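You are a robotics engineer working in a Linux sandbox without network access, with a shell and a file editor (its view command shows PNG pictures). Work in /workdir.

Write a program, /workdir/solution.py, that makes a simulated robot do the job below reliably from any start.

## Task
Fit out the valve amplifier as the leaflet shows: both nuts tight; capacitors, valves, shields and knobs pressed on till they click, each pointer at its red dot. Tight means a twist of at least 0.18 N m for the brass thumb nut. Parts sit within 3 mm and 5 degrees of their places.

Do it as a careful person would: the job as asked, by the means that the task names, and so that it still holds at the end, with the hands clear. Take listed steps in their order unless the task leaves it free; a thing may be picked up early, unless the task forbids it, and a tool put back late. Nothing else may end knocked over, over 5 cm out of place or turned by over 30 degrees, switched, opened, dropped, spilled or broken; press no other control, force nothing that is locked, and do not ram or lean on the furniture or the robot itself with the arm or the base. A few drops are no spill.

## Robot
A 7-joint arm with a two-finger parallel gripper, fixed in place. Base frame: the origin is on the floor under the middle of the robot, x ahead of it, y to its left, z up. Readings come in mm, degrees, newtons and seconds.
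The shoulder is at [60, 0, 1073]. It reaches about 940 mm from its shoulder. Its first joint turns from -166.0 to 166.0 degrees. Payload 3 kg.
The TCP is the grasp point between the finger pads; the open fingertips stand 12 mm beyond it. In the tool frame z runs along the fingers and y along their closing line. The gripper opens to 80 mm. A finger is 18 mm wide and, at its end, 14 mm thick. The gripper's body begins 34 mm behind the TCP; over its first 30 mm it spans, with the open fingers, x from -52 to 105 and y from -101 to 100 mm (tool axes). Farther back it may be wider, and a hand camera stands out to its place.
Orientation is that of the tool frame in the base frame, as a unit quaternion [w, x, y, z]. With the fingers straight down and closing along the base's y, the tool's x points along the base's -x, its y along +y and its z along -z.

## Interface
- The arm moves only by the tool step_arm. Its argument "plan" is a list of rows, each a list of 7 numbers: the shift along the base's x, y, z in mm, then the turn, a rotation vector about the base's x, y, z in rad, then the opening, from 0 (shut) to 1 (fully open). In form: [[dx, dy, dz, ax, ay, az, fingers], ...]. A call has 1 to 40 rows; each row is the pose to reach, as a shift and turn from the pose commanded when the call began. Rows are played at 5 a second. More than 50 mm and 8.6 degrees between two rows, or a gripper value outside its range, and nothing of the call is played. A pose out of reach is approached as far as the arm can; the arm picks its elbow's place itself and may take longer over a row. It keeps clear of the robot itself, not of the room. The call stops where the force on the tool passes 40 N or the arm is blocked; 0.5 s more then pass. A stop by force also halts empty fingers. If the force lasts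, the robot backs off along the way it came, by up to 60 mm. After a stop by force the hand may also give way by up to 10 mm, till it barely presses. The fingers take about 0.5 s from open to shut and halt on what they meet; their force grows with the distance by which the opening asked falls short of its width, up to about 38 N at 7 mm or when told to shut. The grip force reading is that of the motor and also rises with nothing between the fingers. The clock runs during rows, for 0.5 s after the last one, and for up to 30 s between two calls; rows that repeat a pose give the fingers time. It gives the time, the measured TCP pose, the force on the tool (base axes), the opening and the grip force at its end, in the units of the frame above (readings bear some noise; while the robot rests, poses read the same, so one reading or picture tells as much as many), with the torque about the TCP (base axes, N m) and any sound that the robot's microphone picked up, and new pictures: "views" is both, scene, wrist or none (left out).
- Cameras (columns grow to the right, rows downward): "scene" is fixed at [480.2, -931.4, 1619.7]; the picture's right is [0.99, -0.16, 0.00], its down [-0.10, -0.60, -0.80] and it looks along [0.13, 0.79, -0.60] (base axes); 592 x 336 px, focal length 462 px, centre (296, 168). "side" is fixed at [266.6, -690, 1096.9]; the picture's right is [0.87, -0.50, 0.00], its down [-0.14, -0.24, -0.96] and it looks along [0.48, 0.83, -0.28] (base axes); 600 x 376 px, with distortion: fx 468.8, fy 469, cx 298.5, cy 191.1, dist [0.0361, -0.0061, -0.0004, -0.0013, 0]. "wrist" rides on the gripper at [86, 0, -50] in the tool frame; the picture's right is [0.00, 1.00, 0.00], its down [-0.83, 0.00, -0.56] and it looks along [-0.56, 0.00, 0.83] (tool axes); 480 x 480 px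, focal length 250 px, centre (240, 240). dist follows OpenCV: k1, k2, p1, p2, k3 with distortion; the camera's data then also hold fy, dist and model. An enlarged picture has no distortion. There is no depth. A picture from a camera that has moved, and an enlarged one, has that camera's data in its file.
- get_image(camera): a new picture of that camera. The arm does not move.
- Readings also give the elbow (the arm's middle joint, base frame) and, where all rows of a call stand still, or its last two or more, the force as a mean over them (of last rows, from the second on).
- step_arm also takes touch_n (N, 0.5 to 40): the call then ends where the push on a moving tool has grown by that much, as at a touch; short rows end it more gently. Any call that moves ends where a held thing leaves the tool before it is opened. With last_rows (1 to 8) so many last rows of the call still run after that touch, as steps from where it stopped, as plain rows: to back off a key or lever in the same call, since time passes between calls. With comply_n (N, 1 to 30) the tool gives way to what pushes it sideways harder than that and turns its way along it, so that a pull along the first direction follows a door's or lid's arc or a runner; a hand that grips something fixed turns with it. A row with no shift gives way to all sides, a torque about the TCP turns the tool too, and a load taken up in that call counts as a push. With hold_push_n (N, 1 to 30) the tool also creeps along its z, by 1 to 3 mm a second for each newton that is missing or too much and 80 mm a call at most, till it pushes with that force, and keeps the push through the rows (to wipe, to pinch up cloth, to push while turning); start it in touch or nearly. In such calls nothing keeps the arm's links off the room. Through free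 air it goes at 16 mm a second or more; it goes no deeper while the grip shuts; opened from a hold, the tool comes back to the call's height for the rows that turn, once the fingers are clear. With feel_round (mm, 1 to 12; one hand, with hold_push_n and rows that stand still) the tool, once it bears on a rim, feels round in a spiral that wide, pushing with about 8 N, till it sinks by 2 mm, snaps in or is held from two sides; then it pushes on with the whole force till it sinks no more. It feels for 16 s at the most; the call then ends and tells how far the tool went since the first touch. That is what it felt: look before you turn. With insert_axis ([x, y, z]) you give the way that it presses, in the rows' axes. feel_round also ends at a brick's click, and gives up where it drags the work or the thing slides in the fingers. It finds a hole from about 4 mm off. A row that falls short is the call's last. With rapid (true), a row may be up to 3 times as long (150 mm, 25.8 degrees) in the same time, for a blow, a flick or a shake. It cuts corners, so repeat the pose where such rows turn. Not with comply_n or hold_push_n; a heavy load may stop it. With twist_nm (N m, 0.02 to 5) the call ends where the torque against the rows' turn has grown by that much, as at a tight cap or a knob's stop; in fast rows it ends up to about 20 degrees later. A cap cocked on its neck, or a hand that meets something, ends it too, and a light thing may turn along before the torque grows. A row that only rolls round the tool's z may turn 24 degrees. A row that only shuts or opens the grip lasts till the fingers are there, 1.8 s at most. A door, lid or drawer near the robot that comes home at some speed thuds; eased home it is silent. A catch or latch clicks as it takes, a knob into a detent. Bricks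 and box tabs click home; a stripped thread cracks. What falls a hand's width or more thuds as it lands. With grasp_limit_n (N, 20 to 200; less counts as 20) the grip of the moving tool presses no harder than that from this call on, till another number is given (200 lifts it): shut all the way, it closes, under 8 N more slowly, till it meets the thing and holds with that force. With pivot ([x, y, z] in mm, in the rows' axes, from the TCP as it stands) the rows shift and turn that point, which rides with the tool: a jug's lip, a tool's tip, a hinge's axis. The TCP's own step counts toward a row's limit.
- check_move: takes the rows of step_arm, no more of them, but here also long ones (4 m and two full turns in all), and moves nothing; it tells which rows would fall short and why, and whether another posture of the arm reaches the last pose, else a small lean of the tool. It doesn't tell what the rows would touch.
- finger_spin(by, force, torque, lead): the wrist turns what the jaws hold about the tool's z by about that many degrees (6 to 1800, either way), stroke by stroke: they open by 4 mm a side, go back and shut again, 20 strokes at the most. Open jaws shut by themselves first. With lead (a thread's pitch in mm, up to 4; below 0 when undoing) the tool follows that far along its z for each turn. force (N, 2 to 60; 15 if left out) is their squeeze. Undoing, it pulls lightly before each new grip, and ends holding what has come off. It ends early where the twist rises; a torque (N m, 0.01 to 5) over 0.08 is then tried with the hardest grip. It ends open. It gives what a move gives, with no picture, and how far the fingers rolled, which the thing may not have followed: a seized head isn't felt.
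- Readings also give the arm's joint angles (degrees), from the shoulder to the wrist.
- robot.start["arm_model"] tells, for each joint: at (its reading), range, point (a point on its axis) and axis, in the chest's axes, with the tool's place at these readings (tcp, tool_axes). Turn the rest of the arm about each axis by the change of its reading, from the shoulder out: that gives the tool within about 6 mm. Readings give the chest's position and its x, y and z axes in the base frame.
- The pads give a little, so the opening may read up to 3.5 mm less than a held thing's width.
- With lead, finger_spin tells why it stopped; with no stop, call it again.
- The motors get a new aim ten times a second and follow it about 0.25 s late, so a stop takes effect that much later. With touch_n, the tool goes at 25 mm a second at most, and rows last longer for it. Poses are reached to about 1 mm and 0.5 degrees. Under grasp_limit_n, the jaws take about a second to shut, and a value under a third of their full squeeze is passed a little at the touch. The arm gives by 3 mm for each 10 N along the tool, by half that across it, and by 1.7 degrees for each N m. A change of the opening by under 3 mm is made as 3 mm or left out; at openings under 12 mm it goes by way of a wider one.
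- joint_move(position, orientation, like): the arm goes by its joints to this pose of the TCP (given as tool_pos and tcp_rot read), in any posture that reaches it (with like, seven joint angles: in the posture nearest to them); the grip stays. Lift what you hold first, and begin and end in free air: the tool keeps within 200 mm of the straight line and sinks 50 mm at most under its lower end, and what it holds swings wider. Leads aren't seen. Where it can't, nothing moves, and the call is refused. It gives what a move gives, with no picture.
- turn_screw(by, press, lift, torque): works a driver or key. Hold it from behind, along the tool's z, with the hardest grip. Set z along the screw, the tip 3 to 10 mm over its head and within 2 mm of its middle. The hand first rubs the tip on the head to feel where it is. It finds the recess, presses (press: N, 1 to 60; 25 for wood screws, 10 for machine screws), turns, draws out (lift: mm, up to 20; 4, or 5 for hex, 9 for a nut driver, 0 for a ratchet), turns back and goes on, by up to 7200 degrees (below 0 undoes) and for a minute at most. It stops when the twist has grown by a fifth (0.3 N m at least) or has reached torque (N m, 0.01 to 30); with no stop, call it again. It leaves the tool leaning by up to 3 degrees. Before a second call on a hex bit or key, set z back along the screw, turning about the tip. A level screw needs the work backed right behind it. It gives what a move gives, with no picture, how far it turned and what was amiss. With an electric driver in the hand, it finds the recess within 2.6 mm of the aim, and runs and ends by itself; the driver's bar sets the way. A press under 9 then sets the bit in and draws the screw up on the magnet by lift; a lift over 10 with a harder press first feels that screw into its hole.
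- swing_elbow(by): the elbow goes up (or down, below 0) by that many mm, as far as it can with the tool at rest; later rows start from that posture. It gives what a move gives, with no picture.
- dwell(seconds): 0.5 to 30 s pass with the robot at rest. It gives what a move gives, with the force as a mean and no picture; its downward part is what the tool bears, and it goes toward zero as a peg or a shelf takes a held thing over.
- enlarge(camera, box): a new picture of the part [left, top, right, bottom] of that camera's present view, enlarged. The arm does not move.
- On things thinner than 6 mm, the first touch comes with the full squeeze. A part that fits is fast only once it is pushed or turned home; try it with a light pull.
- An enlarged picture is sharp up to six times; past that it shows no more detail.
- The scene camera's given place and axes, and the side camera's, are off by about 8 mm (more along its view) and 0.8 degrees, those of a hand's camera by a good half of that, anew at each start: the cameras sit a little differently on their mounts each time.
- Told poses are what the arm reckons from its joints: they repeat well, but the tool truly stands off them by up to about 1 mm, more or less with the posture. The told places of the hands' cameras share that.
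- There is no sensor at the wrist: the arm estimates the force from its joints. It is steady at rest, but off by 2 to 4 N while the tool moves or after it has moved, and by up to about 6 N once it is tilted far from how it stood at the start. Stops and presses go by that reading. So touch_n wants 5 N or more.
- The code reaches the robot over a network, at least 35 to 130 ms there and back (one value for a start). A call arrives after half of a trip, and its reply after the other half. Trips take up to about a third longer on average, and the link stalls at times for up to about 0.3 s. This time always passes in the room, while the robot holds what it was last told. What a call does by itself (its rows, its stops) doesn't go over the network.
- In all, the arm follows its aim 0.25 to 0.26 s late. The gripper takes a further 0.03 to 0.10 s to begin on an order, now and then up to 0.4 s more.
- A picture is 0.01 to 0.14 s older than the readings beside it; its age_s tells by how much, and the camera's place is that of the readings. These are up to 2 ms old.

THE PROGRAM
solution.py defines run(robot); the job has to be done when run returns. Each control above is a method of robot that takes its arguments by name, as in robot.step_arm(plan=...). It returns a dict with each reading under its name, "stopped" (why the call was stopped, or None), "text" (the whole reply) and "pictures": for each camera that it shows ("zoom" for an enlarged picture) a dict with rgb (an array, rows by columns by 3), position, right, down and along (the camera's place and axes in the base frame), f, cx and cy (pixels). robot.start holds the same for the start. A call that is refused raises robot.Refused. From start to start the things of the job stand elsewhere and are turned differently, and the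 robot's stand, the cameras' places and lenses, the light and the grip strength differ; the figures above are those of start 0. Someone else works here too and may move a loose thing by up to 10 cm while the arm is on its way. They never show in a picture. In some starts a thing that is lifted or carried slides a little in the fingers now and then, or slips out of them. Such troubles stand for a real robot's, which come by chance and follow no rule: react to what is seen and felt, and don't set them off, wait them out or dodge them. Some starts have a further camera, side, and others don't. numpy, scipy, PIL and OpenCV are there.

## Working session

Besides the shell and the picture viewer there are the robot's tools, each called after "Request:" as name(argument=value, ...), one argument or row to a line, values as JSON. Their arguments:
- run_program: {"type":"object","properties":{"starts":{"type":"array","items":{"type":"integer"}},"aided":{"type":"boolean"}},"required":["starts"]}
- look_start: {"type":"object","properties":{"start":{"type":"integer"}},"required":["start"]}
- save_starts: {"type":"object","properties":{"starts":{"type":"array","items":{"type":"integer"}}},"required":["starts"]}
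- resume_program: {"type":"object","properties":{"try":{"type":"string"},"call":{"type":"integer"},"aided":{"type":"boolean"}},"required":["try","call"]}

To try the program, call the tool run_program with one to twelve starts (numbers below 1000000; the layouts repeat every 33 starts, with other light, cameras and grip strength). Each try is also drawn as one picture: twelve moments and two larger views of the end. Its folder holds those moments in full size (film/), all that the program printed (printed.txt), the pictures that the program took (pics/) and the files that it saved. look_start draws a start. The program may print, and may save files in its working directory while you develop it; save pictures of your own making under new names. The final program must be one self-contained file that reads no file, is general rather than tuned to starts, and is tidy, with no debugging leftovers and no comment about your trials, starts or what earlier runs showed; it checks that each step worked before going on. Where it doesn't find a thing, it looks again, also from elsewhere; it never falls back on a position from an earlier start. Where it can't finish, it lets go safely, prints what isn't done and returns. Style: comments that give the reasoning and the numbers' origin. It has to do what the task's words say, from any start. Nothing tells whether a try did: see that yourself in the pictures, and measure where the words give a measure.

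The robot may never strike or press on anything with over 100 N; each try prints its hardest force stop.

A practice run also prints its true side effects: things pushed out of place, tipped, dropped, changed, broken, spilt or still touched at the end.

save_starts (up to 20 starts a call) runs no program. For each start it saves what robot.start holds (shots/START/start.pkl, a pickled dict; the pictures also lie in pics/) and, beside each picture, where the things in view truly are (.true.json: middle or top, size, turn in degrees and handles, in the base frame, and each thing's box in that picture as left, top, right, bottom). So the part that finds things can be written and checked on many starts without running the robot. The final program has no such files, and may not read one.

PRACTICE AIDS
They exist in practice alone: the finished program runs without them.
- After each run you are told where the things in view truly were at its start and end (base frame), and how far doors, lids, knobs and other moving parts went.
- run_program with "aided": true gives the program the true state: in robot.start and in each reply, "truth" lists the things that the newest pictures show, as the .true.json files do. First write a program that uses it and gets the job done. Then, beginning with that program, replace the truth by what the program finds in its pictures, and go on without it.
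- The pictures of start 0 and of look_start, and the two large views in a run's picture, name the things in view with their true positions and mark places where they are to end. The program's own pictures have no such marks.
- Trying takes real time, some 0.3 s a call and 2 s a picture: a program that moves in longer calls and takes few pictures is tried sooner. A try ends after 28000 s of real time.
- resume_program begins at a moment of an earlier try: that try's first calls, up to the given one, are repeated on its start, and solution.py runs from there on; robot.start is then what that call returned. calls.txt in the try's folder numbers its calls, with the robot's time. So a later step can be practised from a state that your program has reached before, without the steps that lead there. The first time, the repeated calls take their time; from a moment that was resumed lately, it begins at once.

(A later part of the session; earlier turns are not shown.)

Request:
run_program(
  starts=[46,47,48,49,50,51],
)

```text
start 46: the program ran to its end; ended at 1596 s after 458 calls; force stops 2, the hardest at 40 N; side effects: none; picture: runs/044_start46/film.png
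truly, at the start (base frame, mm): amplifier chassis middle [641.0, 161.0, 794.0], turned -90.0 degrees; ring transformer middle [740.0, -114.0, 763.0], turned -84.0 degrees; clamp disc middle [660.0, -122.0, 749.0], turned -84.0 degrees; ring transformer middle [750.0, -218.0, 763.0], turned -84.0 degrees; clamp disc middle [670.0, -225.0, 749.0], turned -84.0 degrees; small valve middle [616.0, 552.0, 773.0], turned -90.0 degrees; valve shield middle [548.0, 552.0, 776.0], turned -90.0 degrees; small valve middle [616.0, 480.0, 773.0], turned -90.0 degrees; valve shield middle [548.0, 480.0, 776.0], turned -90.0 degrees; small valve middle [616.0, 408.0, 773.0], turned -90.0 degrees; valve shield middle [548.0, 408.0, 776.0], turned -90.0 degrees; rectifier valve middle [684.0, 552.0, 791.0], turned -90.0 degrees; power valve middle [684.0, 480.0, 786.0], turned -90.0 degrees; power valve middle [684.0, 408.0, 786.0], turned -90.0 degrees; can capacitor middle [752.0, 552.0, 770.0], turned -90.0 degrees; can capacitor middle [752.0, 408.0, 770.0], turned -90.0 degrees
truly, at the end (base frame, mm): amplifier chassis middle [640.0, 161.0, 794.0], turned -90.0 degrees; ring transformer middle [700.0, 45.0, 810.0], turned -51.0 degrees; clamp disc middle [699.0, 45.0, 832.0], turned -39.0 degrees; ring transformer middle [701.0, 275.0, 810.0], turned -34.0 degrees; clamp disc middle [702.0, 276.0, 832.0], turned -22.0 degrees; small valve middle [575.0, 286.0, 822.0], turned -41.0 degrees; valve shield middle [575.0, 286.0, 823.0], turned -63.0 degrees; small valve middle [575.0, 233.0, 822.0], turned -145.0 degrees; valve shield middle [575.0, 233.0, 823.0], turned 176.0 degrees; small valve middle [574.0, 180.0, 822.0], turned -100.0 degrees; valve shield middle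 [574.0, 180.0, 823.0], turned -132.0 degrees; rectifier valve middle [637.0, 236.0, 840.0], turned -112.0 degrees; power valve middle [637.0, 161.0, 835.0], turned -114.0 degrees; power valve middle [636.0, 86.0, 834.0], turned -131.0 degrees; can capacitor middle [705.0, 191.0, 817.0], turned -75.0 degrees; can capacitor middle [704.0, 131.0, 817.0], turned -89.0 degrees
Trouble: the capacitor doesn't go onto its fitting.
Trouble: the capacitor doesn't go onto its fitting.
Trouble: the arm was stopped on its way (stopped in row 5: the force on the tool passed its limit at 40 N (the readings are from after the stop)).
Trouble: the fingers shut to 30.0 mm, not on a small valve.
The amplifier is fitted out.

start 47: the program ran to its end; ended at 1704 s after 520 calls; force stops 0; side effects: none; picture: runs/044_start47/film.png
truly, at the start (base frame, mm): amplifier chassis middle [735.0, 53.0, 794.0], turned -89.0 degrees; ring transformer middle [791.0, -211.0, 763.0], turned -89.0 degrees; clamp disc middle [711.0, -213.0, 749.0], turned -89.0 degrees; ring transformer middle [792.0, -315.0, 763.0], turned -89.0 degrees; clamp disc middle [712.0, -317.0, 749.0], turned -89.0 degrees; small valve middle [661.0, 438.0, 773.0], turned -87.0 degrees; valve shield middle [593.0, 434.0, 776.0], turned -87.0 degrees; small valve middle [665.0, 367.0, 773.0], turned -87.0 degrees; valve shield middle [598.0, 363.0, 776.0], turned -87.0 degrees; small valve middle [670.0, 295.0, 773.0], turned -87.0 degrees; valve shield middle [602.0, 291.0, 776.0], turned -87.0 degrees; rectifier valve middle [729.0, 442.0, 791.0], turned -87.0 degrees; power valve middle [733.0, 371.0, 786.0], turned -87.0 degrees; power valve middle [738.0, 299.0, 786.0], turned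 -87.0 degrees; can capacitor middle [797.0, 446.0, 770.0], turned -87.0 degrees; can capacitor middle [805.0, 303.0, 770.0], turned -87.0 degrees
truly, at the end (base frame, mm): amplifier chassis middle [733.0, 53.0, 794.0], turned -89.0 degrees; ring transformer middle [795.0, -61.0, 810.0], turned -68.0 degrees; clamp disc middle [795.0, -61.0, 832.0], turned -145.0 degrees; ring transformer middle [791.0, 170.0, 810.0], turned -53.0 degrees; clamp disc middle [792.0, 170.0, 832.0], turned -40.0 degrees; small valve middle [665.0, 177.0, 822.0], turned -169.0 degrees; valve shield middle [665.0, 177.0, 823.0], turned 177.0 degrees; small valve middle [666.0, 124.0, 822.0], turned -138.0 degrees; valve shield middle [666.0, 124.0, 823.0], turned -172.0 degrees; small valve middle [667.0, 71.0, 822.0], turned -95.0 degrees; valve shield middle [667.0, 71.0, 823.0], turned -119.0 degrees; rectifier valve middle [728.0, 128.0, 839.0], turned -120.0 degrees; power valve middle [729.0, 53.0, 835.0], turned -124.0 degrees; power valve middle [731.0, -22.0, 834.0], turned -111.0 degrees; can capacitor middle [797.0, 84.0, 817.0], turned -130.0 degrees; can capacitor middle [799.0, 25.0, 818.0], turned -97.0 degrees
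Trouble: the arm was stopped on its way (stopped in row 6: the held thing left the tool).
Trouble: the capacitor doesn't go onto its fitting.
Trouble: a knob's pointer is off its red dot.
Given up: dev budget.
Not fitted: knob, knob, knob.

start 48: the program ran to its end; ended at 1607 s after 529 calls; force stops 1, the hardest at 40 N; side effects: none; picture: runs/044_start48/film.png
truly, at the start (base frame, mm): amplifier chassis middle [710.0, 48.0, 794.0], turned -90.0 degrees; ring transformer middle [791.0, -207.0, 763.0], turned -89.0 degrees; clamp disc middle [711.0, -207.0, 749.0], turned -89.0 degrees; ring transformer middle [792.0, -311.0, 763.0], turned -89.0 degrees; clamp disc middle [712.0, -311.0, 749.0], turned -89.0 degrees; small valve middle [666.0, 447.0, 773.0], turned -93.0 degrees; valve shield middle [598.0, 450.0, 776.0], turned -93.0 degrees; small valve middle [663.0, 375.0, 773.0], turned -93.0 degrees; valve shield middle [595.0, 378.0, 776.0], turned -93.0 degrees; small valve middle [660.0, 303.0, 773.0], turned -93.0 degrees; valve shield middle [592.0, 306.0, 776.0], turned -93.0 degrees; rectifier valve middle [734.0, 444.0, 791.0], turned -93.0 degrees; power valve middle [731.0, 372.0, 786.0], turned -93.0 degrees; power valve middle [727.0, 300.0, 786.0], turned -93.0 degrees; can capacitor middle [802.0, 440.0, 770.0], turned -93.0 degrees; can capacitor middle [795.0, 297.0, 770.0], turned -93.0 degrees
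truly, at the end (base frame, mm): amplifier chassis middle [709.0, 48.0, 794.0], turned -90.0 degrees; ring transformer middle [770.0, -66.0, 810.0], turned -69.0 degrees; clamp disc middle [770.0, -66.0, 832.0], turned -147.0 degrees; ring transformer middle [769.0, 162.0, 810.0], turned -43.0 degrees; clamp disc middle [768.0, 164.0, 832.0], turned -41.0 degrees; small valve middle [642.0, 172.0, 822.0], turned -166.0 degrees; valve shield middle [642.0, 172.0, 823.0], turned 172.0 degrees; small valve middle [643.0, 119.0, 822.0], turned -178.0 degrees; valve shield middle [643.0, 119.0, 823.0], turned -179.0 degrees; small valve middle [643.0, 66.0, 822.0], turned -94.0 degrees; valve shield middle [643.0, 66.0, 823.0], turned -128.0 degrees; rectifier valve middle [705.0, 123.0, 840.0], turned -128.0 degrees; power valve middle [705.0, 48.0, 834.0], turned -120.0 degrees; power valve middle [706.0, -27.0, 834.0], turned -121.0 degrees; can capacitor middle [773.0, 78.0, 817.0], turned -125.0 degrees; can capacitor middle [774.0, 18.0, 817.0], turned -95.0 degrees
Trouble: a knob's pointer is off its red dot.
Trouble: 36 is not a number from 1 to 30.
Trouble: 36 is not a number from 1 to 30.
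Trouble: 36 is not a number from 1 to 30.
Trouble: 36 is not a number from 1 to 30.
Given up: 36 is not a number from 1 to 30.
Not fitted: knob, knob, knob.

start 49: the program ran to its end; ended at 1471 s after 440 calls; force stops 1, the hardest at 40 N; side effects: none; picture: runs/044_start49/film.png
truly, at the start (base frame, mm): amplifier chassis middle [552.0, 110.0, 794.0], turned -97.0 degrees; ring transformer middle [630.0, -167.0, 763.0], turned -89.0 degrees; clamp disc middle [550.0, -169.0, 749.0], turned -89.0 degrees; ring transformer middle [632.0, -271.0, 763.0], turned -89.0 degrees; clamp disc middle [552.0, -273.0, 749.0], turned -89.0 degrees; small valve middle [514.0, 496.0, 773.0], turned -90.0 degrees; valve shield middle [446.0, 497.0, 776.0], turned -90.0 degrees; small valve middle [513.0, 424.0, 773.0], turned -90.0 degrees; valve shield middle [445.0, 425.0, 776.0], turned -90.0 degrees; small valve middle [513.0, 352.0, 773.0], turned -90.0 degrees; valve shield middle [445.0, 353.0, 776.0], turned -90.0 degrees; rectifier valve middle [582.0, 496.0, 791.0], turned -90.0 degrees; power valve middle [581.0, 424.0, 786.0], turned -90.0 degrees; power valve middle [581.0, 352.0, 786.0], turned -90.0 degrees; can capacitor middle [650.0, 496.0, 770.0], turned -90.0 degrees; can capacitor middle [649.0, 352.0, 770.0], turned -90.0 degrees
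truly, at the end (base frame, mm): amplifier chassis middle [544.0, 104.0, 794.0], turned -95.0 degrees; ring transformer middle [594.0, -16.0, 810.0], turned -62.0 degrees; clamp disc middle [595.0, -16.0, 832.0], turned -37.0 degrees; ring transformer middle [614.0, 214.0, 810.0], turned -29.0 degrees; clamp disc middle [613.0, 213.0, 832.0], turned -25.0 degrees; small valve middle [488.0, 234.0, 822.0], turned -46.0 degrees; valve shield middle [488.0, 234.0, 823.0], turned -64.0 degrees; small valve middle [485.0, 182.0, 823.0], turned 172.0 degrees; valve shield middle [484.0, 181.0, 823.0], turned 172.0 degrees; small valve middle [480.0, 128.0, 822.0], turned -100.0 degrees; valve shield middle [480.0, 128.0, 823.0], turned -141.0 degrees; rectifier valve middle [546.0, 179.0, 840.0], turned -109.0 degrees; power valve middle [540.0, 104.0, 834.0], turned -115.0 degrees; power valve middle [534.0, 29.0, 834.0], turned -129.0 degrees; can capacitor middle [610.0, 129.0, 817.0], turned -92.0 degrees; can capacitor middle [606.0, 69.0, 817.0], turned -85.0 degrees
Trouble: the capacitor doesn't go onto its fitting.
Trouble: the shield clings to the fingers.
The amplifier is fitted out.

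start 50: the program ran to its end; ended at 1264 s after 364 calls; force stops 0; side effects: none; picture: runs/044_start50/film.png
truly, at the start (base frame, mm): amplifier chassis middle [652.0, 114.0, 794.0], turned -91.0 degrees; ring transformer middle [735.0, -158.0, 763.0], turned -84.0 degrees; clamp disc middle [656.0, -167.0, 749.0], turned -84.0 degrees; ring transformer middle [747.0, -262.0, 763.0], turned -84.0 degrees; clamp disc middle [667.0, -270.0, 749.0], turned -84.0 degrees; small valve middle [616.0, 502.0, 773.0], turned -90.0 degrees; valve shield middle [548.0, 502.0, 776.0], turned -90.0 degrees; small valve middle [616.0, 430.0, 773.0], turned -90.0 degrees; valve shield middle [548.0, 430.0, 776.0], turned -90.0 degrees; small valve middle [616.0, 358.0, 773.0], turned -90.0 degrees; valve shield middle [548.0, 358.0, 776.0], turned -90.0 degrees; rectifier valve middle [684.0, 502.0, 791.0], turned -90.0 degrees; power valve middle [684.0, 430.0, 786.0], turned -90.0 degrees; power valve middle [684.0, 358.0, 786.0], turned -90.0 degrees; can capacitor middle [752.0, 502.0, 770.0], turned -90.0 degrees; can capacitor middle [752.0, 358.0, 770.0], turned -90.0 degrees
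truly, at the end (base frame, mm): amplifier chassis middle [652.0, 115.0, 794.0], turned -91.0 degrees; ring transformer middle [709.0, -1.0, 810.0], turned -61.0 degrees; clamp disc middle [710.0, -2.0, 832.0], turned -48.0 degrees; ring transformer middle [714.0, 229.0, 810.0], turned -34.0 degrees; clamp disc middle [715.0, 229.0, 832.0], turned -30.0 degrees; small valve middle [588.0, 241.0, 822.0], turned -39.0 degrees; valve shield middle [588.0, 241.0, 823.0], turned -51.0 degrees; small valve middle [587.0, 188.0, 822.0], turned -141.0 degrees; valve shield middle [587.0, 188.0, 823.0], turned 180.0 degrees; small valve middle [586.0, 135.0, 822.0], turned -98.0 degrees; valve shield middle [586.0, 135.0, 823.0], turned -133.0 degrees; rectifier valve middle [649.0, 190.0, 840.0], turned -113.0 degrees; power valve middle [648.0, 115.0, 834.0], turned -117.0 degrees; power valve middle [646.0, 40.0, 835.0], turned -117.0 degrees; can capacitor middle [716.0, 143.0, 817.0], turned -74.0 degrees; can capacitor middle [716.0, 84.0, 817.0], turned -89.0 degrees
Trouble: the arm was stopped on its way (stopped in row 5: the held thing left the tool).
The amplifier is fitted out.

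start 51: the program ran to its end; ended at 2006 s after 578 calls; force stops 0; side effects: none; picture: runs/044_start51/film.png
truly, at the start (base frame, mm): amplifier chassis middle [716.0, 104.0, 794.0], turned -93.0 degrees; ring transformer middle [779.0, -179.0, 763.0], turned -92.0 degrees; clamp disc middle [699.0, -176.0, 749.0], turned -92.0 degrees; ring transformer middle [775.0, -283.0, 763.0], turned -92.0 degrees; clamp disc middle [695.0, -280.0, 749.0], turned -92.0 degrees; small valve middle [666.0, 497.0, 773.0], turned -88.0 degrees; valve shield middle [598.0, 494.0, 776.0], turned -88.0 degrees; small valve middle [669.0, 425.0, 773.0], turned -88.0 degrees; valve shield middle [601.0, 423.0, 776.0], turned -88.0 degrees; small valve middle [671.0, 353.0, 773.0], turned -88.0 degrees; valve shield middle [603.0, 351.0, 776.0], turned -88.0 degrees; rectifier valve middle [734.0, 499.0, 791.0], turned -88.0 degrees; power valve middle [737.0, 427.0, 786.0], turned -88.0 degrees; power valve middle [739.0, 355.0, 786.0], turned -88.0 degrees; can capacitor middle [802.0, 501.0, 770.0], turned -88.0 degrees; can capacitor middle [807.0, 357.0, 770.0], turned -88.0 degrees
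truly, at the end (base frame, mm): amplifier chassis middle [715.0, 105.0, 794.0], turned -93.0 degrees; ring transformer middle [768.0, -14.0, 810.0], turned -119.0 degrees; clamp disc middle [768.0, -14.0, 832.0], turned -48.0 degrees; ring transformer middle [782.0, 216.0, 810.0], turned -44.0 degrees; clamp disc middle [782.0, 216.0, 832.0], turned -42.0 degrees; small valve middle [653.0, 180.0, 822.0], turned -168.0 degrees; valve shield middle [656.0, 233.0, 823.0], turned -52.0 degrees; small valve middle [650.0, 127.0, 822.0], turned -131.0 degrees; valve shield middle [650.0, 127.0, 823.0], turned -43.0 degrees; small valve middle [656.0, 233.0, 822.0], turned 128.0 degrees; valve shield middle [653.0, 180.0, 823.0], turned -83.0 degrees; rectifier valve middle [715.0, 182.0, 840.0], turned -115.0 degrees; power valve middle [711.0, 105.0, 835.0], turned -116.0 degrees; power valve middle [706.0, 30.0, 835.0], turned -117.0 degrees; can capacitor middle [781.0, 131.0, 818.0], turned -66.0 degrees; can capacitor middle [777.0, 71.0, 817.0], turned -74.0 degrees
Trouble: the arm was stopped on its way (stopped in row 5: the held thing left the tool).
The amplifier is fitted out.
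```

```bash
cd /workdir; ls; ls runs | tail -12; wc -l src/*
```

```text
__pycache__
build.sh
debug.py
dev.py
ed.py
kv.py
lg.sh
lib0.py
mont.py
old
pics
pr.sh
pr2.py
runs
shots
solution.py
src
start0
sumlog.py
t1.py
t10.py
t11.py
t12.py
t13.py
t14.py
t15.py
t16.py
t2.py
t3.py
t4.py
t5.py
t6.py
t7.py
t8.py
t9.py
tmp
vis0.py
038_start5
039_start0
040_start0
041_start5
042_start0
043_start5
044_start46
044_start47
044_start48
044_start49
044_start50
044_start51
   81 src/a_geom.py
  263 src/b_model.py
  223 src/c_see.py
  272 src/d_find.py
   65 src/e_hand.py
  136 src/f_arm.py
  205 src/g_scene.py
  270 src/h_look.py
  433 src/i_job.py
 1948 total
```

```bash
cd /workdir; cat src/i_job.py
```

```text
# ---------------------------------------------------------------------------------------------
# The job
# ---------------------------------------------------------------------------------------------

# Push fits take up to 25 N, and the force reading may be 4 N off.
PUSH = 30
# The nuts need 0.18 N m; the margin covers the noise of the twist's reading.
TWIST = 0.25
# Parts are carried slowly (mm and degrees a row), so that one that slips is not flung.
CARRY = dict(pace=15, swing=5)


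class Job:
    def __init__(self, robot):
        self.arm = Arm(robot)
        self.scene = Scene()
        self.lookout = Lookout(self.arm, self.scene)
        self.held_gap = None
        self.doubt = None
        self.drawn_tray = None

    # ----- the fingers -----

    def grasp(self, part, tcp, yaw, tilt):
        """From above the part, goes down round it and shuts the fingers."""
        arm, scene, kind = self.arm, self.scene, part.kind
        top = part.surface()[:, 2].max()
        arm.travel((tcp * FLAT + max(top + 20, tcp[2] + 5) * UP, yaw, tilt), pace=20, rest=1)
        arm.move((tcp, yaw, tilt), pace=5, touch_n=7)
        log('down', arm.tcp - tcp, arm.reply['stopped'])
        if arm.tcp[2] > tcp[2] + 2.5:
            raise Trouble(f"the hand met something over the {kind.name}")
        arm.grip(0)
        log('gripped', arm.gap, arm.reply['gripper_force'], arm.reply['wrist_force'])
        # The pads give by up to 3.5 mm, and some parts are narrower here than at their widest.
        if not -8 < arm.gap - 2 * kind.radius < 2:
            gap = arm.gap
            arm.grip(max(gap + 6, jaws_for(kind)))
            raise Trouble(f"the fingers shut to {gap} mm, not on a {kind.name}")
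        scene.forget(part)
        scene.hold, self.held_gap, arm.clicked = Hold.of(part, tcp, yaw, tilt), arm.gap, False

    def check_hold(self):
        if self.arm.gap < self.held_gap - 6:
            raise Trouble(f"the {self.scene.hold.kind.name} has slipped out")

    def carry(self, tcp, yaw, tilt, **options):
        """Lifts the held part and takes it to high over that pose."""
        high = self.scene.safe_height(np.linspace(self.arm.lean[1], tilt, 5))
        self.lookout.go_over(tcp * FLAT + high * UP, yaw, tilt, **CARRY, **options)
        self.check_hold()

    def let_go(self, least_height):
        """Opens and rises till the fingers are clear. Returns the part as it was left.

        A part may cling to a pad. On a fitting it then holds the hand back as the fingers part;
        if it is loose, it comes along and is felt when they close a little again."""
        arm, scene, kind = self.arm, self.scene, self.scene.hold.kind
        part = scene.hold.part(arm.tcp, arm.axes)
        # A part that has slid up in the fingers is not as deep as they are.
        part.foot[2] += max(0, least_height - part.surface()[:, 2].min())
        down, across, was_home = arm.aim, arm.axes[:, 1], arm.clicked
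        clear = down * FLAT + max(part.surface()[:, 2].max() + 28, down[2] + 20) * UP
        for angle in (0, 5, 8):
            before = arm.tcp
            arm.grip(jaws_for(kind) - 2)
            drag = (arm.tcp - before) @ across
            log('opened', drag, np.dot(arm.reply['wrist_force'], across), angle)
            if angle or abs(drag) > 3:
                arm.rock(down + drag * across, max(angle, 4))
                arm.move(down)
            if not arm.move(clear, pace=5, touch_n=7):
                arm.grip(self.held_gap - 8)
                if arm.gap < self.held_gap - 5:
                    arm.grip(jaws_for(kind))
                    scene.hold, self.doubt = None, part
                    return part
            log('CLINGS', arm.gap, arm.reply['wrist_force'], arm.tcp - down, arm.clicked)
            arm.grip(0)
            arm.move(down, pace=3, touch_n=7)
            if was_home and not arm.clicked:
                arm.press(PUSH)
        raise Clinging(f"the {kind.name} clings to the fingers")

    def set_down(self, tcp, yaw, tilt):
        """Sets the held part down in a tray and looks at how it has come to rest."""
        arm, scene = self.arm, self.scene
        self.carry(tcp, yaw, tilt)
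        arm.travel((tcp + 10 * UP, yaw, tilt), **CARRY)
        # The part may have slid in the fingers, so the floor is felt for.
        spare = scene.headroom(tcp, hand_axes(yaw, tilt), jaws_for(scene.hold.kind)) - 1
        if arm.move(tcp - min(3, spare) * UP, pace=2, touch_n=5):
            arm.move(arm.aim + 0.5 * UP)
        log('set down', arm.tcp - tcp, arm.reply['wrist_force'], spare)
        self.check_hold()
        part = self.let_go(scene.ground(tcp)[2])
        if part.lean < 20:
            part = Part(part.kind, scene.ground(part.foot))
        score, seen = self.lookout.inspect(part, [part.kind])
        if score < SEEN_FAIRLY:
            raise Trouble(f"the {part.kind.name} didn't stay where it was put")
        scene.loose.append(seen)
        self.doubt = None

    # ----- getting at a part -----

    def shift(self, part):
        """Moves a part that has fallen over or is hemmed in to a free spot, upright if that can be
        done in one go; or, if it can't be taken, the nearest of its neighbours that can."""
        near = [other for other in self.scene.loose if apart(other.middle, part.middle) < 140]
        for one in sorted(near, key=lambda other: apart(other.middle, part.middle)):
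            plan = self.scene.plan_shift(one)
            log('shift', one.kind.name, one.middle, one.lean, bearing(one.axis), plan)
            if plan:
                (tcp, yaw, tilt), there = plan
                self.doubt, self.arm.opening = one, jaws_for(one.kind)
                self.lookout.go_over(tcp * FLAT + self.scene.safe_height([tilt]) * UP, yaw, tilt)
                self.grasp(one, tcp, yaw, tilt)
                self.set_down(*there)
                return
        self.doubt = part
        raise Trouble(f"there is no way to take the {part.kind.name}")

    def slide_tray(self, tray, distance):
        """Pinches the tray's near rim and slides it by so much along its own x."""
        arm, scene, lookout = self.arm, self.scene, self.lookout
        self.find_tray_again(tray)
        yaw, options = tray.pose[3] + 90, []
        for y in range(-40, 41, 4):
            # The fingertips end 2.5 mm over the tray's floor.
            tcp = tray.at((RIM_WIDTH / 2 - TRAY_HALF[0], y), 14.5)
            points = np.concatenate([thing.surface() for thing in scene.screens()])
            options.append((min(clearance(points, tcp, hand_axes(yaw), 22), 8) - abs(y) / 50, tcp))
        room, tcp = best_first(options)[0]
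        log('pinch', room, tcp)
        if room < 0:
            raise Trouble("there is no room to take hold of the tray")
        arm.opening = 22
        lookout.go_over(tcp + 22 * UP, yaw, 0, pace=20)
        if arm.move((tcp, yaw, 0), pace=5, touch_n=6):
            raise Trouble("the hand met something over the tray's rim")
        arm.grip(0)
        log('pinched', arm.gap)
        if abs(arm.gap - RIM_WIDTH) < 3:
            arm.move(tcp + rot_z(tray.pose[3]) @ [distance, 0, 0], pace=5, touch_n=20)
        shift = (arm.aim - tcp) * FLAT
        arm.grip(20)
        arm.travel(arm.aim + 30 * UP, pace=8)
        for part in scene.loose:
            if tray.covers(part.middle):
                part.foot = part.foot + shift
        tray.pose[:3] += shift

    def find_tray_again(self, tray):
        views = [self.lookout.view_of(tray.pose[:3], yaw, 0, 330) for yaw in (-30, 60)]
        if self.lookout.track_tray(views, tray.pose[:3]) is not tray:
            raise Trouble("a tray is not where it was")

    def draw_within_reach(self, part):
        """A tray's far corner may lie beyond a hand that leans by 20 degrees; then the tray is drawn
        nearer, as far as needed. Returns whether it was."""
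        for tray in self.scene.trays:
            if tray.covers(part.foot):
                tcp, away = part.at(part.kind.grip), rot_z(tray.pose[3])[:, 0]
                axes = hand_axes(tray.pose[3] + 20, -20)
                distance = next((d for d in range(0, 80, 5) if spare_reach(tcp - d * away, axes) > 2), 80)
                if distance:
                    self.drawn_tray = self.drawn_tray or (tray, tray.pose.copy())
                    self.slide_tray(tray, -max(distance, 20))
                    return True
        return False

    def put_tray_back(self):
        tray, home = self.drawn_tray
        while apart(tray.pose, home) > 10:
            self.slide_tray(tray, tray.local(home[:3])[0])
            self.find_tray_again(tray)

    def choose(self, kind, place):
        """A part of this kind that stands where the hand can take it, and the hand's yaw and tilt.
        One that lies on the deck comes first, as it may be in the way; then the nearest."""
        scene = self.scene
        for _ in range(12):
            part = min((part for part in scene.loose if part.kind is kind), key=lambda part: (
                not scene.chassis.covers(part.middle), not part.upright, apart(part.middle, scene.chassis.pose[:3])))
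            if part.upright:
                room, yaw, tilt = scene.plan_fitting(part, place)
                log('plan', kind.name, room, yaw, tilt)
                if (room < 6 or abs(tilt) > 20) and self.draw_within_reach(part):
                    continue
                if room > 0.5:
                    return part, yaw, tilt
            self.shift(part)
        raise Trouble(f"the {kind.name} can't be got at")

    def take(self, kind, place):
        """Takes a part of this kind. Returns the hand's yaw, counted from the chassis', at which it
        has to be fitted, or None where any will do."""
        arm, scene, lookout = self.arm, self.scene, self.lookout
        part, yaw, tilt = self.choose(kind, place)
        self.doubt, arm.opening = part, jaws_for(kind)
        lookout.go_over(part.at(kind.height + 30), yaw, tilt)
        spy()
        view = lookout.close_look(part)
        pointer = None
        if kind is KNOB:
            pointer = find_pointer(view, part.foot)
            room, yaw, tilt = scene.plan_fitting(part, place, pointer)
            log('pointer', pointer, room, yaw, tilt)
            if room < 0.5:
                self.shift(part)
                return self.take(kind, place)
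            lookout.go_over(part.at(kind.height + 30), yaw, tilt)
            pointer = find_pointer(lookout.close_look(part), part.foot)
            log('pointer again', pointer)
        self.grasp(part, part.at(kind.grip), yaw, tilt)
        return None if pointer is None else yaw - pointer

    # ----- fitting -----

    def bring(self, place, keyed_yaw):
        """Carries the held part to just over its fitting."""
        arm, scene = self.arm, self.scene
        hold, kind = scene.hold, scene.hold.kind
        for _ in range(4):
            _, room, yaw = scene.seat_yaw(kind, place, hold.tilt)
            log('bring', room, yaw, keyed_yaw)
            if keyed_yaw is not None:
                yaw += wrap(keyed_yaw + scene.chassis.pose[3] - yaw)
            self.carry(*hold.upright_at(scene.chassis.at(place), yaw), views="wrist")
            spy()
            if self.lookout.track_chassis(arm.view):
                arm.travel(hold.upright_at(scene.chassis.at(place, kind.entry + 7), yaw), **CARRY)
                self.check_hold()
                return
        raise Trouble("the chassis doesn't keep its place")

    def foot_height(self, tcp):
        return self.scene.hold.part(tcp, self.arm.axes).foot[2] - self.scene.chassis.pose[2]

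    def lower(self):
        """Lowers the held part till it bears. Returns its foot's height over the deck."""
        arm = self.arm
        arm.move(arm.aim - (self.foot_height(arm.aim) - self.scene.hold.kind.seat + 3) * UP, pace=4, touch_n=6)
        self.check_hold()
        log('lowered', self.foot_height(arm.tcp), arm.reply['wrist_force'], arm.reply['stopped'], arm.clicked)
        return self.foot_height(arm.tcp)

    def put_on(self):
        """Puts the held part on its fitting, feeling for the way in where it meets a rim."""
        arm, kind = self.arm, self.scene.hold.kind
        height = self.lower()
        for width in (2, 3):
            if not arm.clicked and height > kind.mouth - 3:
                height = self.foot_height(arm.press(PUSH if kind.clicks else 12, feel_round=width))
                log('felt', width, height, arm.clicked, arm.reply['wrist_force'], arm.reply['text'].split('\n')[-3:])
                self.check_hold()
        if not arm.clicked and height > kind.mouth - 3:
            raise Trouble(f"the {kind.name} doesn't go onto its fitting")
        if kind.clicks and not arm.clicked:
            height = self.foot_height(arm.press(PUSH))
            log('pressed', height, arm.clicked)

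    def press_top(self, part):
        """Pushes a part home with the shut fingertips, which leave it free to right itself.
        Returns whether it is home."""
        arm, kind = self.arm, part.kind
        top = part.at(kind.height + 12)
        _, _, yaw = self.scene.best_yaw(self.scene.obstacles(top, part), top, 0, 0, yaws_for(top))
        arm.opening, arm.clicked, height = 0, False, kind.seat
        self.lookout.go_over(top + (kind.mouth - kind.seat + 4) * UP, yaw, 0)
        if not arm.move(top - 4 * UP, pace=3, touch_n=6):
            arm.travel(top + 18 * UP, pace=15)
            return False
        for force in (PUSH, PUSH + 6):
            if not arm.clicked:
                height = arm.press(force)[2] - 12 - kind.height - self.scene.chassis.pose[2]
                log('pressed top', force, height, arm.clicked)
        arm.travel(top + 18 * UP, pace=15)
        # A part that is at its seat and stays silent under both pushes has clicked earlier.
        return arm.clicked or height < kind.seat + 1

    def tighten(self):
        """Runs the nut down its thread of 1 mm pitch, with a light grip till the thread has caught.
        It is tight when the twist rises to the mark twice running."""
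        rises = 0
        for force in (20, *[40] * 7):
            reply = self.arm.spin(by=1080, force=force, torque=TWIST, lead=1.0)
            log('spun', self.arm.tcp[2] - self.scene.chassis.pose[2], self.arm.yaw, reply['stopped'], reply['text'].split('\n')[-3:])
            rises = rises + 1 if "rose to the torque" in reply["text"] else 0
            if rises == 2:
                return
        raise Trouble("the thumb nut doesn't get tight")

    def set_pointer(self, place):
        """Looks at a fitted knob's pointer, and turns the knob if that is off its red dot. The
        valves leave the hand room for 15 degrees at a go."""
        arm, scene = self.arm, self.scene
        for _ in range(15):
            view, seen = self.lookout.seat_look(KNOB, place)
            knob = scene.seated(KNOB, place)
            off = wrap(find_pointer(view, (seen or knob).foot) - scene.chassis.pose[3])
            log('pointer off', off)
            if abs(off) < 2.5:
                return
            tcp, yaw, tilt = knob.at(KNOB.grip), arm.yaw, arm.lean[1]
            self.grasp(knob, tcp, yaw, tilt)
            arm.clicked = True
            arm.move((tcp, yaw - np.clip(off, -15, 15), tilt), swing=2, twist_nm=0.3)
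            self.let_go(knob.foot[2])
            if not arm.clicked:
                raise Trouble("a knob came off as it was turned")
            arm.travel((arm.aim, yaw, tilt))
        raise Trouble("a knob's pointer is off its red dot")

    def begun(self, kind, place):
        """A part that is on this fitting already, though not known to be home."""
        seat = self.scene.seated(kind, place)
        return next((part for part in self.scene.loose if part.kind is kind and part.upright
                     and apart(part.foot, seat.foot) < 2.5 and part.foot[2] < self.scene.chassis.pose[2] + kind.mouth - 3), None)

    def fit(self, kind, place):
        arm, scene, lookout = self.arm, self.scene, self.lookout
        part = self.doubt = self.begun(kind, place)
        if part is None:
            self.bring(place, None if scene.hold else self.take(kind, place))
            self.put_on()
        else:
            _, _, yaw = scene.seat_yaw(kind, place, 0)
            arm.opening, arm.clicked = jaws_for(kind), False
            lookout.go_over(part.at(kind.height + 30), yaw, 0)
            if kind is NUT:
                self.grasp(part, part.at(kind.grip), yaw, 0)
            else:
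                scene.forget(part)
        if scene.hold:
            try:
                if kind is NUT:
                    self.tighten()
            finally:
                self.let_go(scene.seated(kind, place).foot[2])
        if not kind.clicks:
            _, seen = lookout.seat_look(kind, place)
            home = seen and abs(seen.foot[2] - scene.seated(kind, place).foot[2]) < 2
        else:
            lookout.seat_look(kind, place)  #DEV
            home = arm.clicked or self.press_top(scene.seated(kind, place))
        if not home:
            raise Trouble(f"the {kind.name} is not home")
        if kind is KNOB:
            self.set_pointer(place)
        scene.fitted.append((kind, place))
        self.doubt = None
        log('DONE', kind.name, place)

    # ----- the whole -----

    def put_aside(self):
        """Empties the hand, into a tray if it still holds its part."""
        arm, scene = self.arm, self.scene
        if scene.hold and arm.gap < self.held_gap - 6:
            self.doubt, scene.hold = scene.hold.part(arm.tcp, arm.axes), None
            self.doubt = Part(self.doubt.kind, scene.ground(self.doubt.foot))
        if scene.hold:
            spots = scene.free_spots(None)
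            pose = next(filter(None, (scene.plan_setting_down(scene.hold, lean, spots)
                                      for lean in (0, 6, 12, 90, -90, 100))), None)
            if pose is None:
                raise Trouble(f"there is no free spot for the {scene.hold.kind.name}")
            self.set_down(*pose)

    def recover(self, kind):
        """Gets the hand empty and finds again what a trouble has left in doubt."""
        self.put_aside()
        doubt, self.doubt = self.doubt, None
        if doubt:
            self.scene.forget(doubt)
            self.lookout.search(doubt.kind, doubt.middle, [doubt])
        if self.scene.missing(kind) > 0:
            self.lookout.search(kind, self.scene.chassis.at(TRAY_SIDES[kind in (TRANSFORMER, DISC, NUT, KNOB)]))

    def insist(self, step, *arguments):
        """Tries a step till it works: ten times at the most, and four with the same trouble."""
        troubles = []
        while True:
            try:
                return step(*arguments)
            except (Trouble, self.arm.robot.Refused) as trouble:
                print(f"Trouble: {trouble}.")
                log('TROUBLE', trouble)
                troubles.append(str(trouble))
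                if len(troubles) == 10 or troubles.count(str(trouble)) == 4:
                    raise Hopeless(trouble) from trouble

    def step(self, kind, place):
        try:
            self.recover(kind)
        except Clinging:
            # Its fitting gives the part the hold that a tray doesn't.
            if self.scene.hold.kind is not kind:
                raise
        self.fit(kind, place)

    def do(self):
        self.insist(self.lookout.calibrate)
        self.insist(self.lookout.take_stock)
        self.do_rest()  #DEV

    def do_rest(self):  #DEV
        for kind in KINDS:
            for place in kind.places:
                if (kind, place) in self.scene.fitted: continue  #DEV
                checkpoint(self)
                self.insist(self.step, kind, place)
        if self.drawn_tray:
            self.insist(self.put_tray_back)

    def stand_clear(self):
        self.put_aside()
        self.lookout.aim_at(self.scene.chassis.pose[:3], 0, 0, 380)


def run(robot):
    job = Job(robot)
    for step in (job.do, job.stand_clear):
        try:
            step()
        except (Trouble, Hopeless, robot.Refused) as trouble:
            print(f"Given up: {trouble}.")
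    left = [kind.name for kind in KINDS for place in kind.places if (kind, place) not in job.scene.fitted]
    print("Not fitted: " + ", ".join(left) + "." if left else "The amplifier is fitted out.")
```

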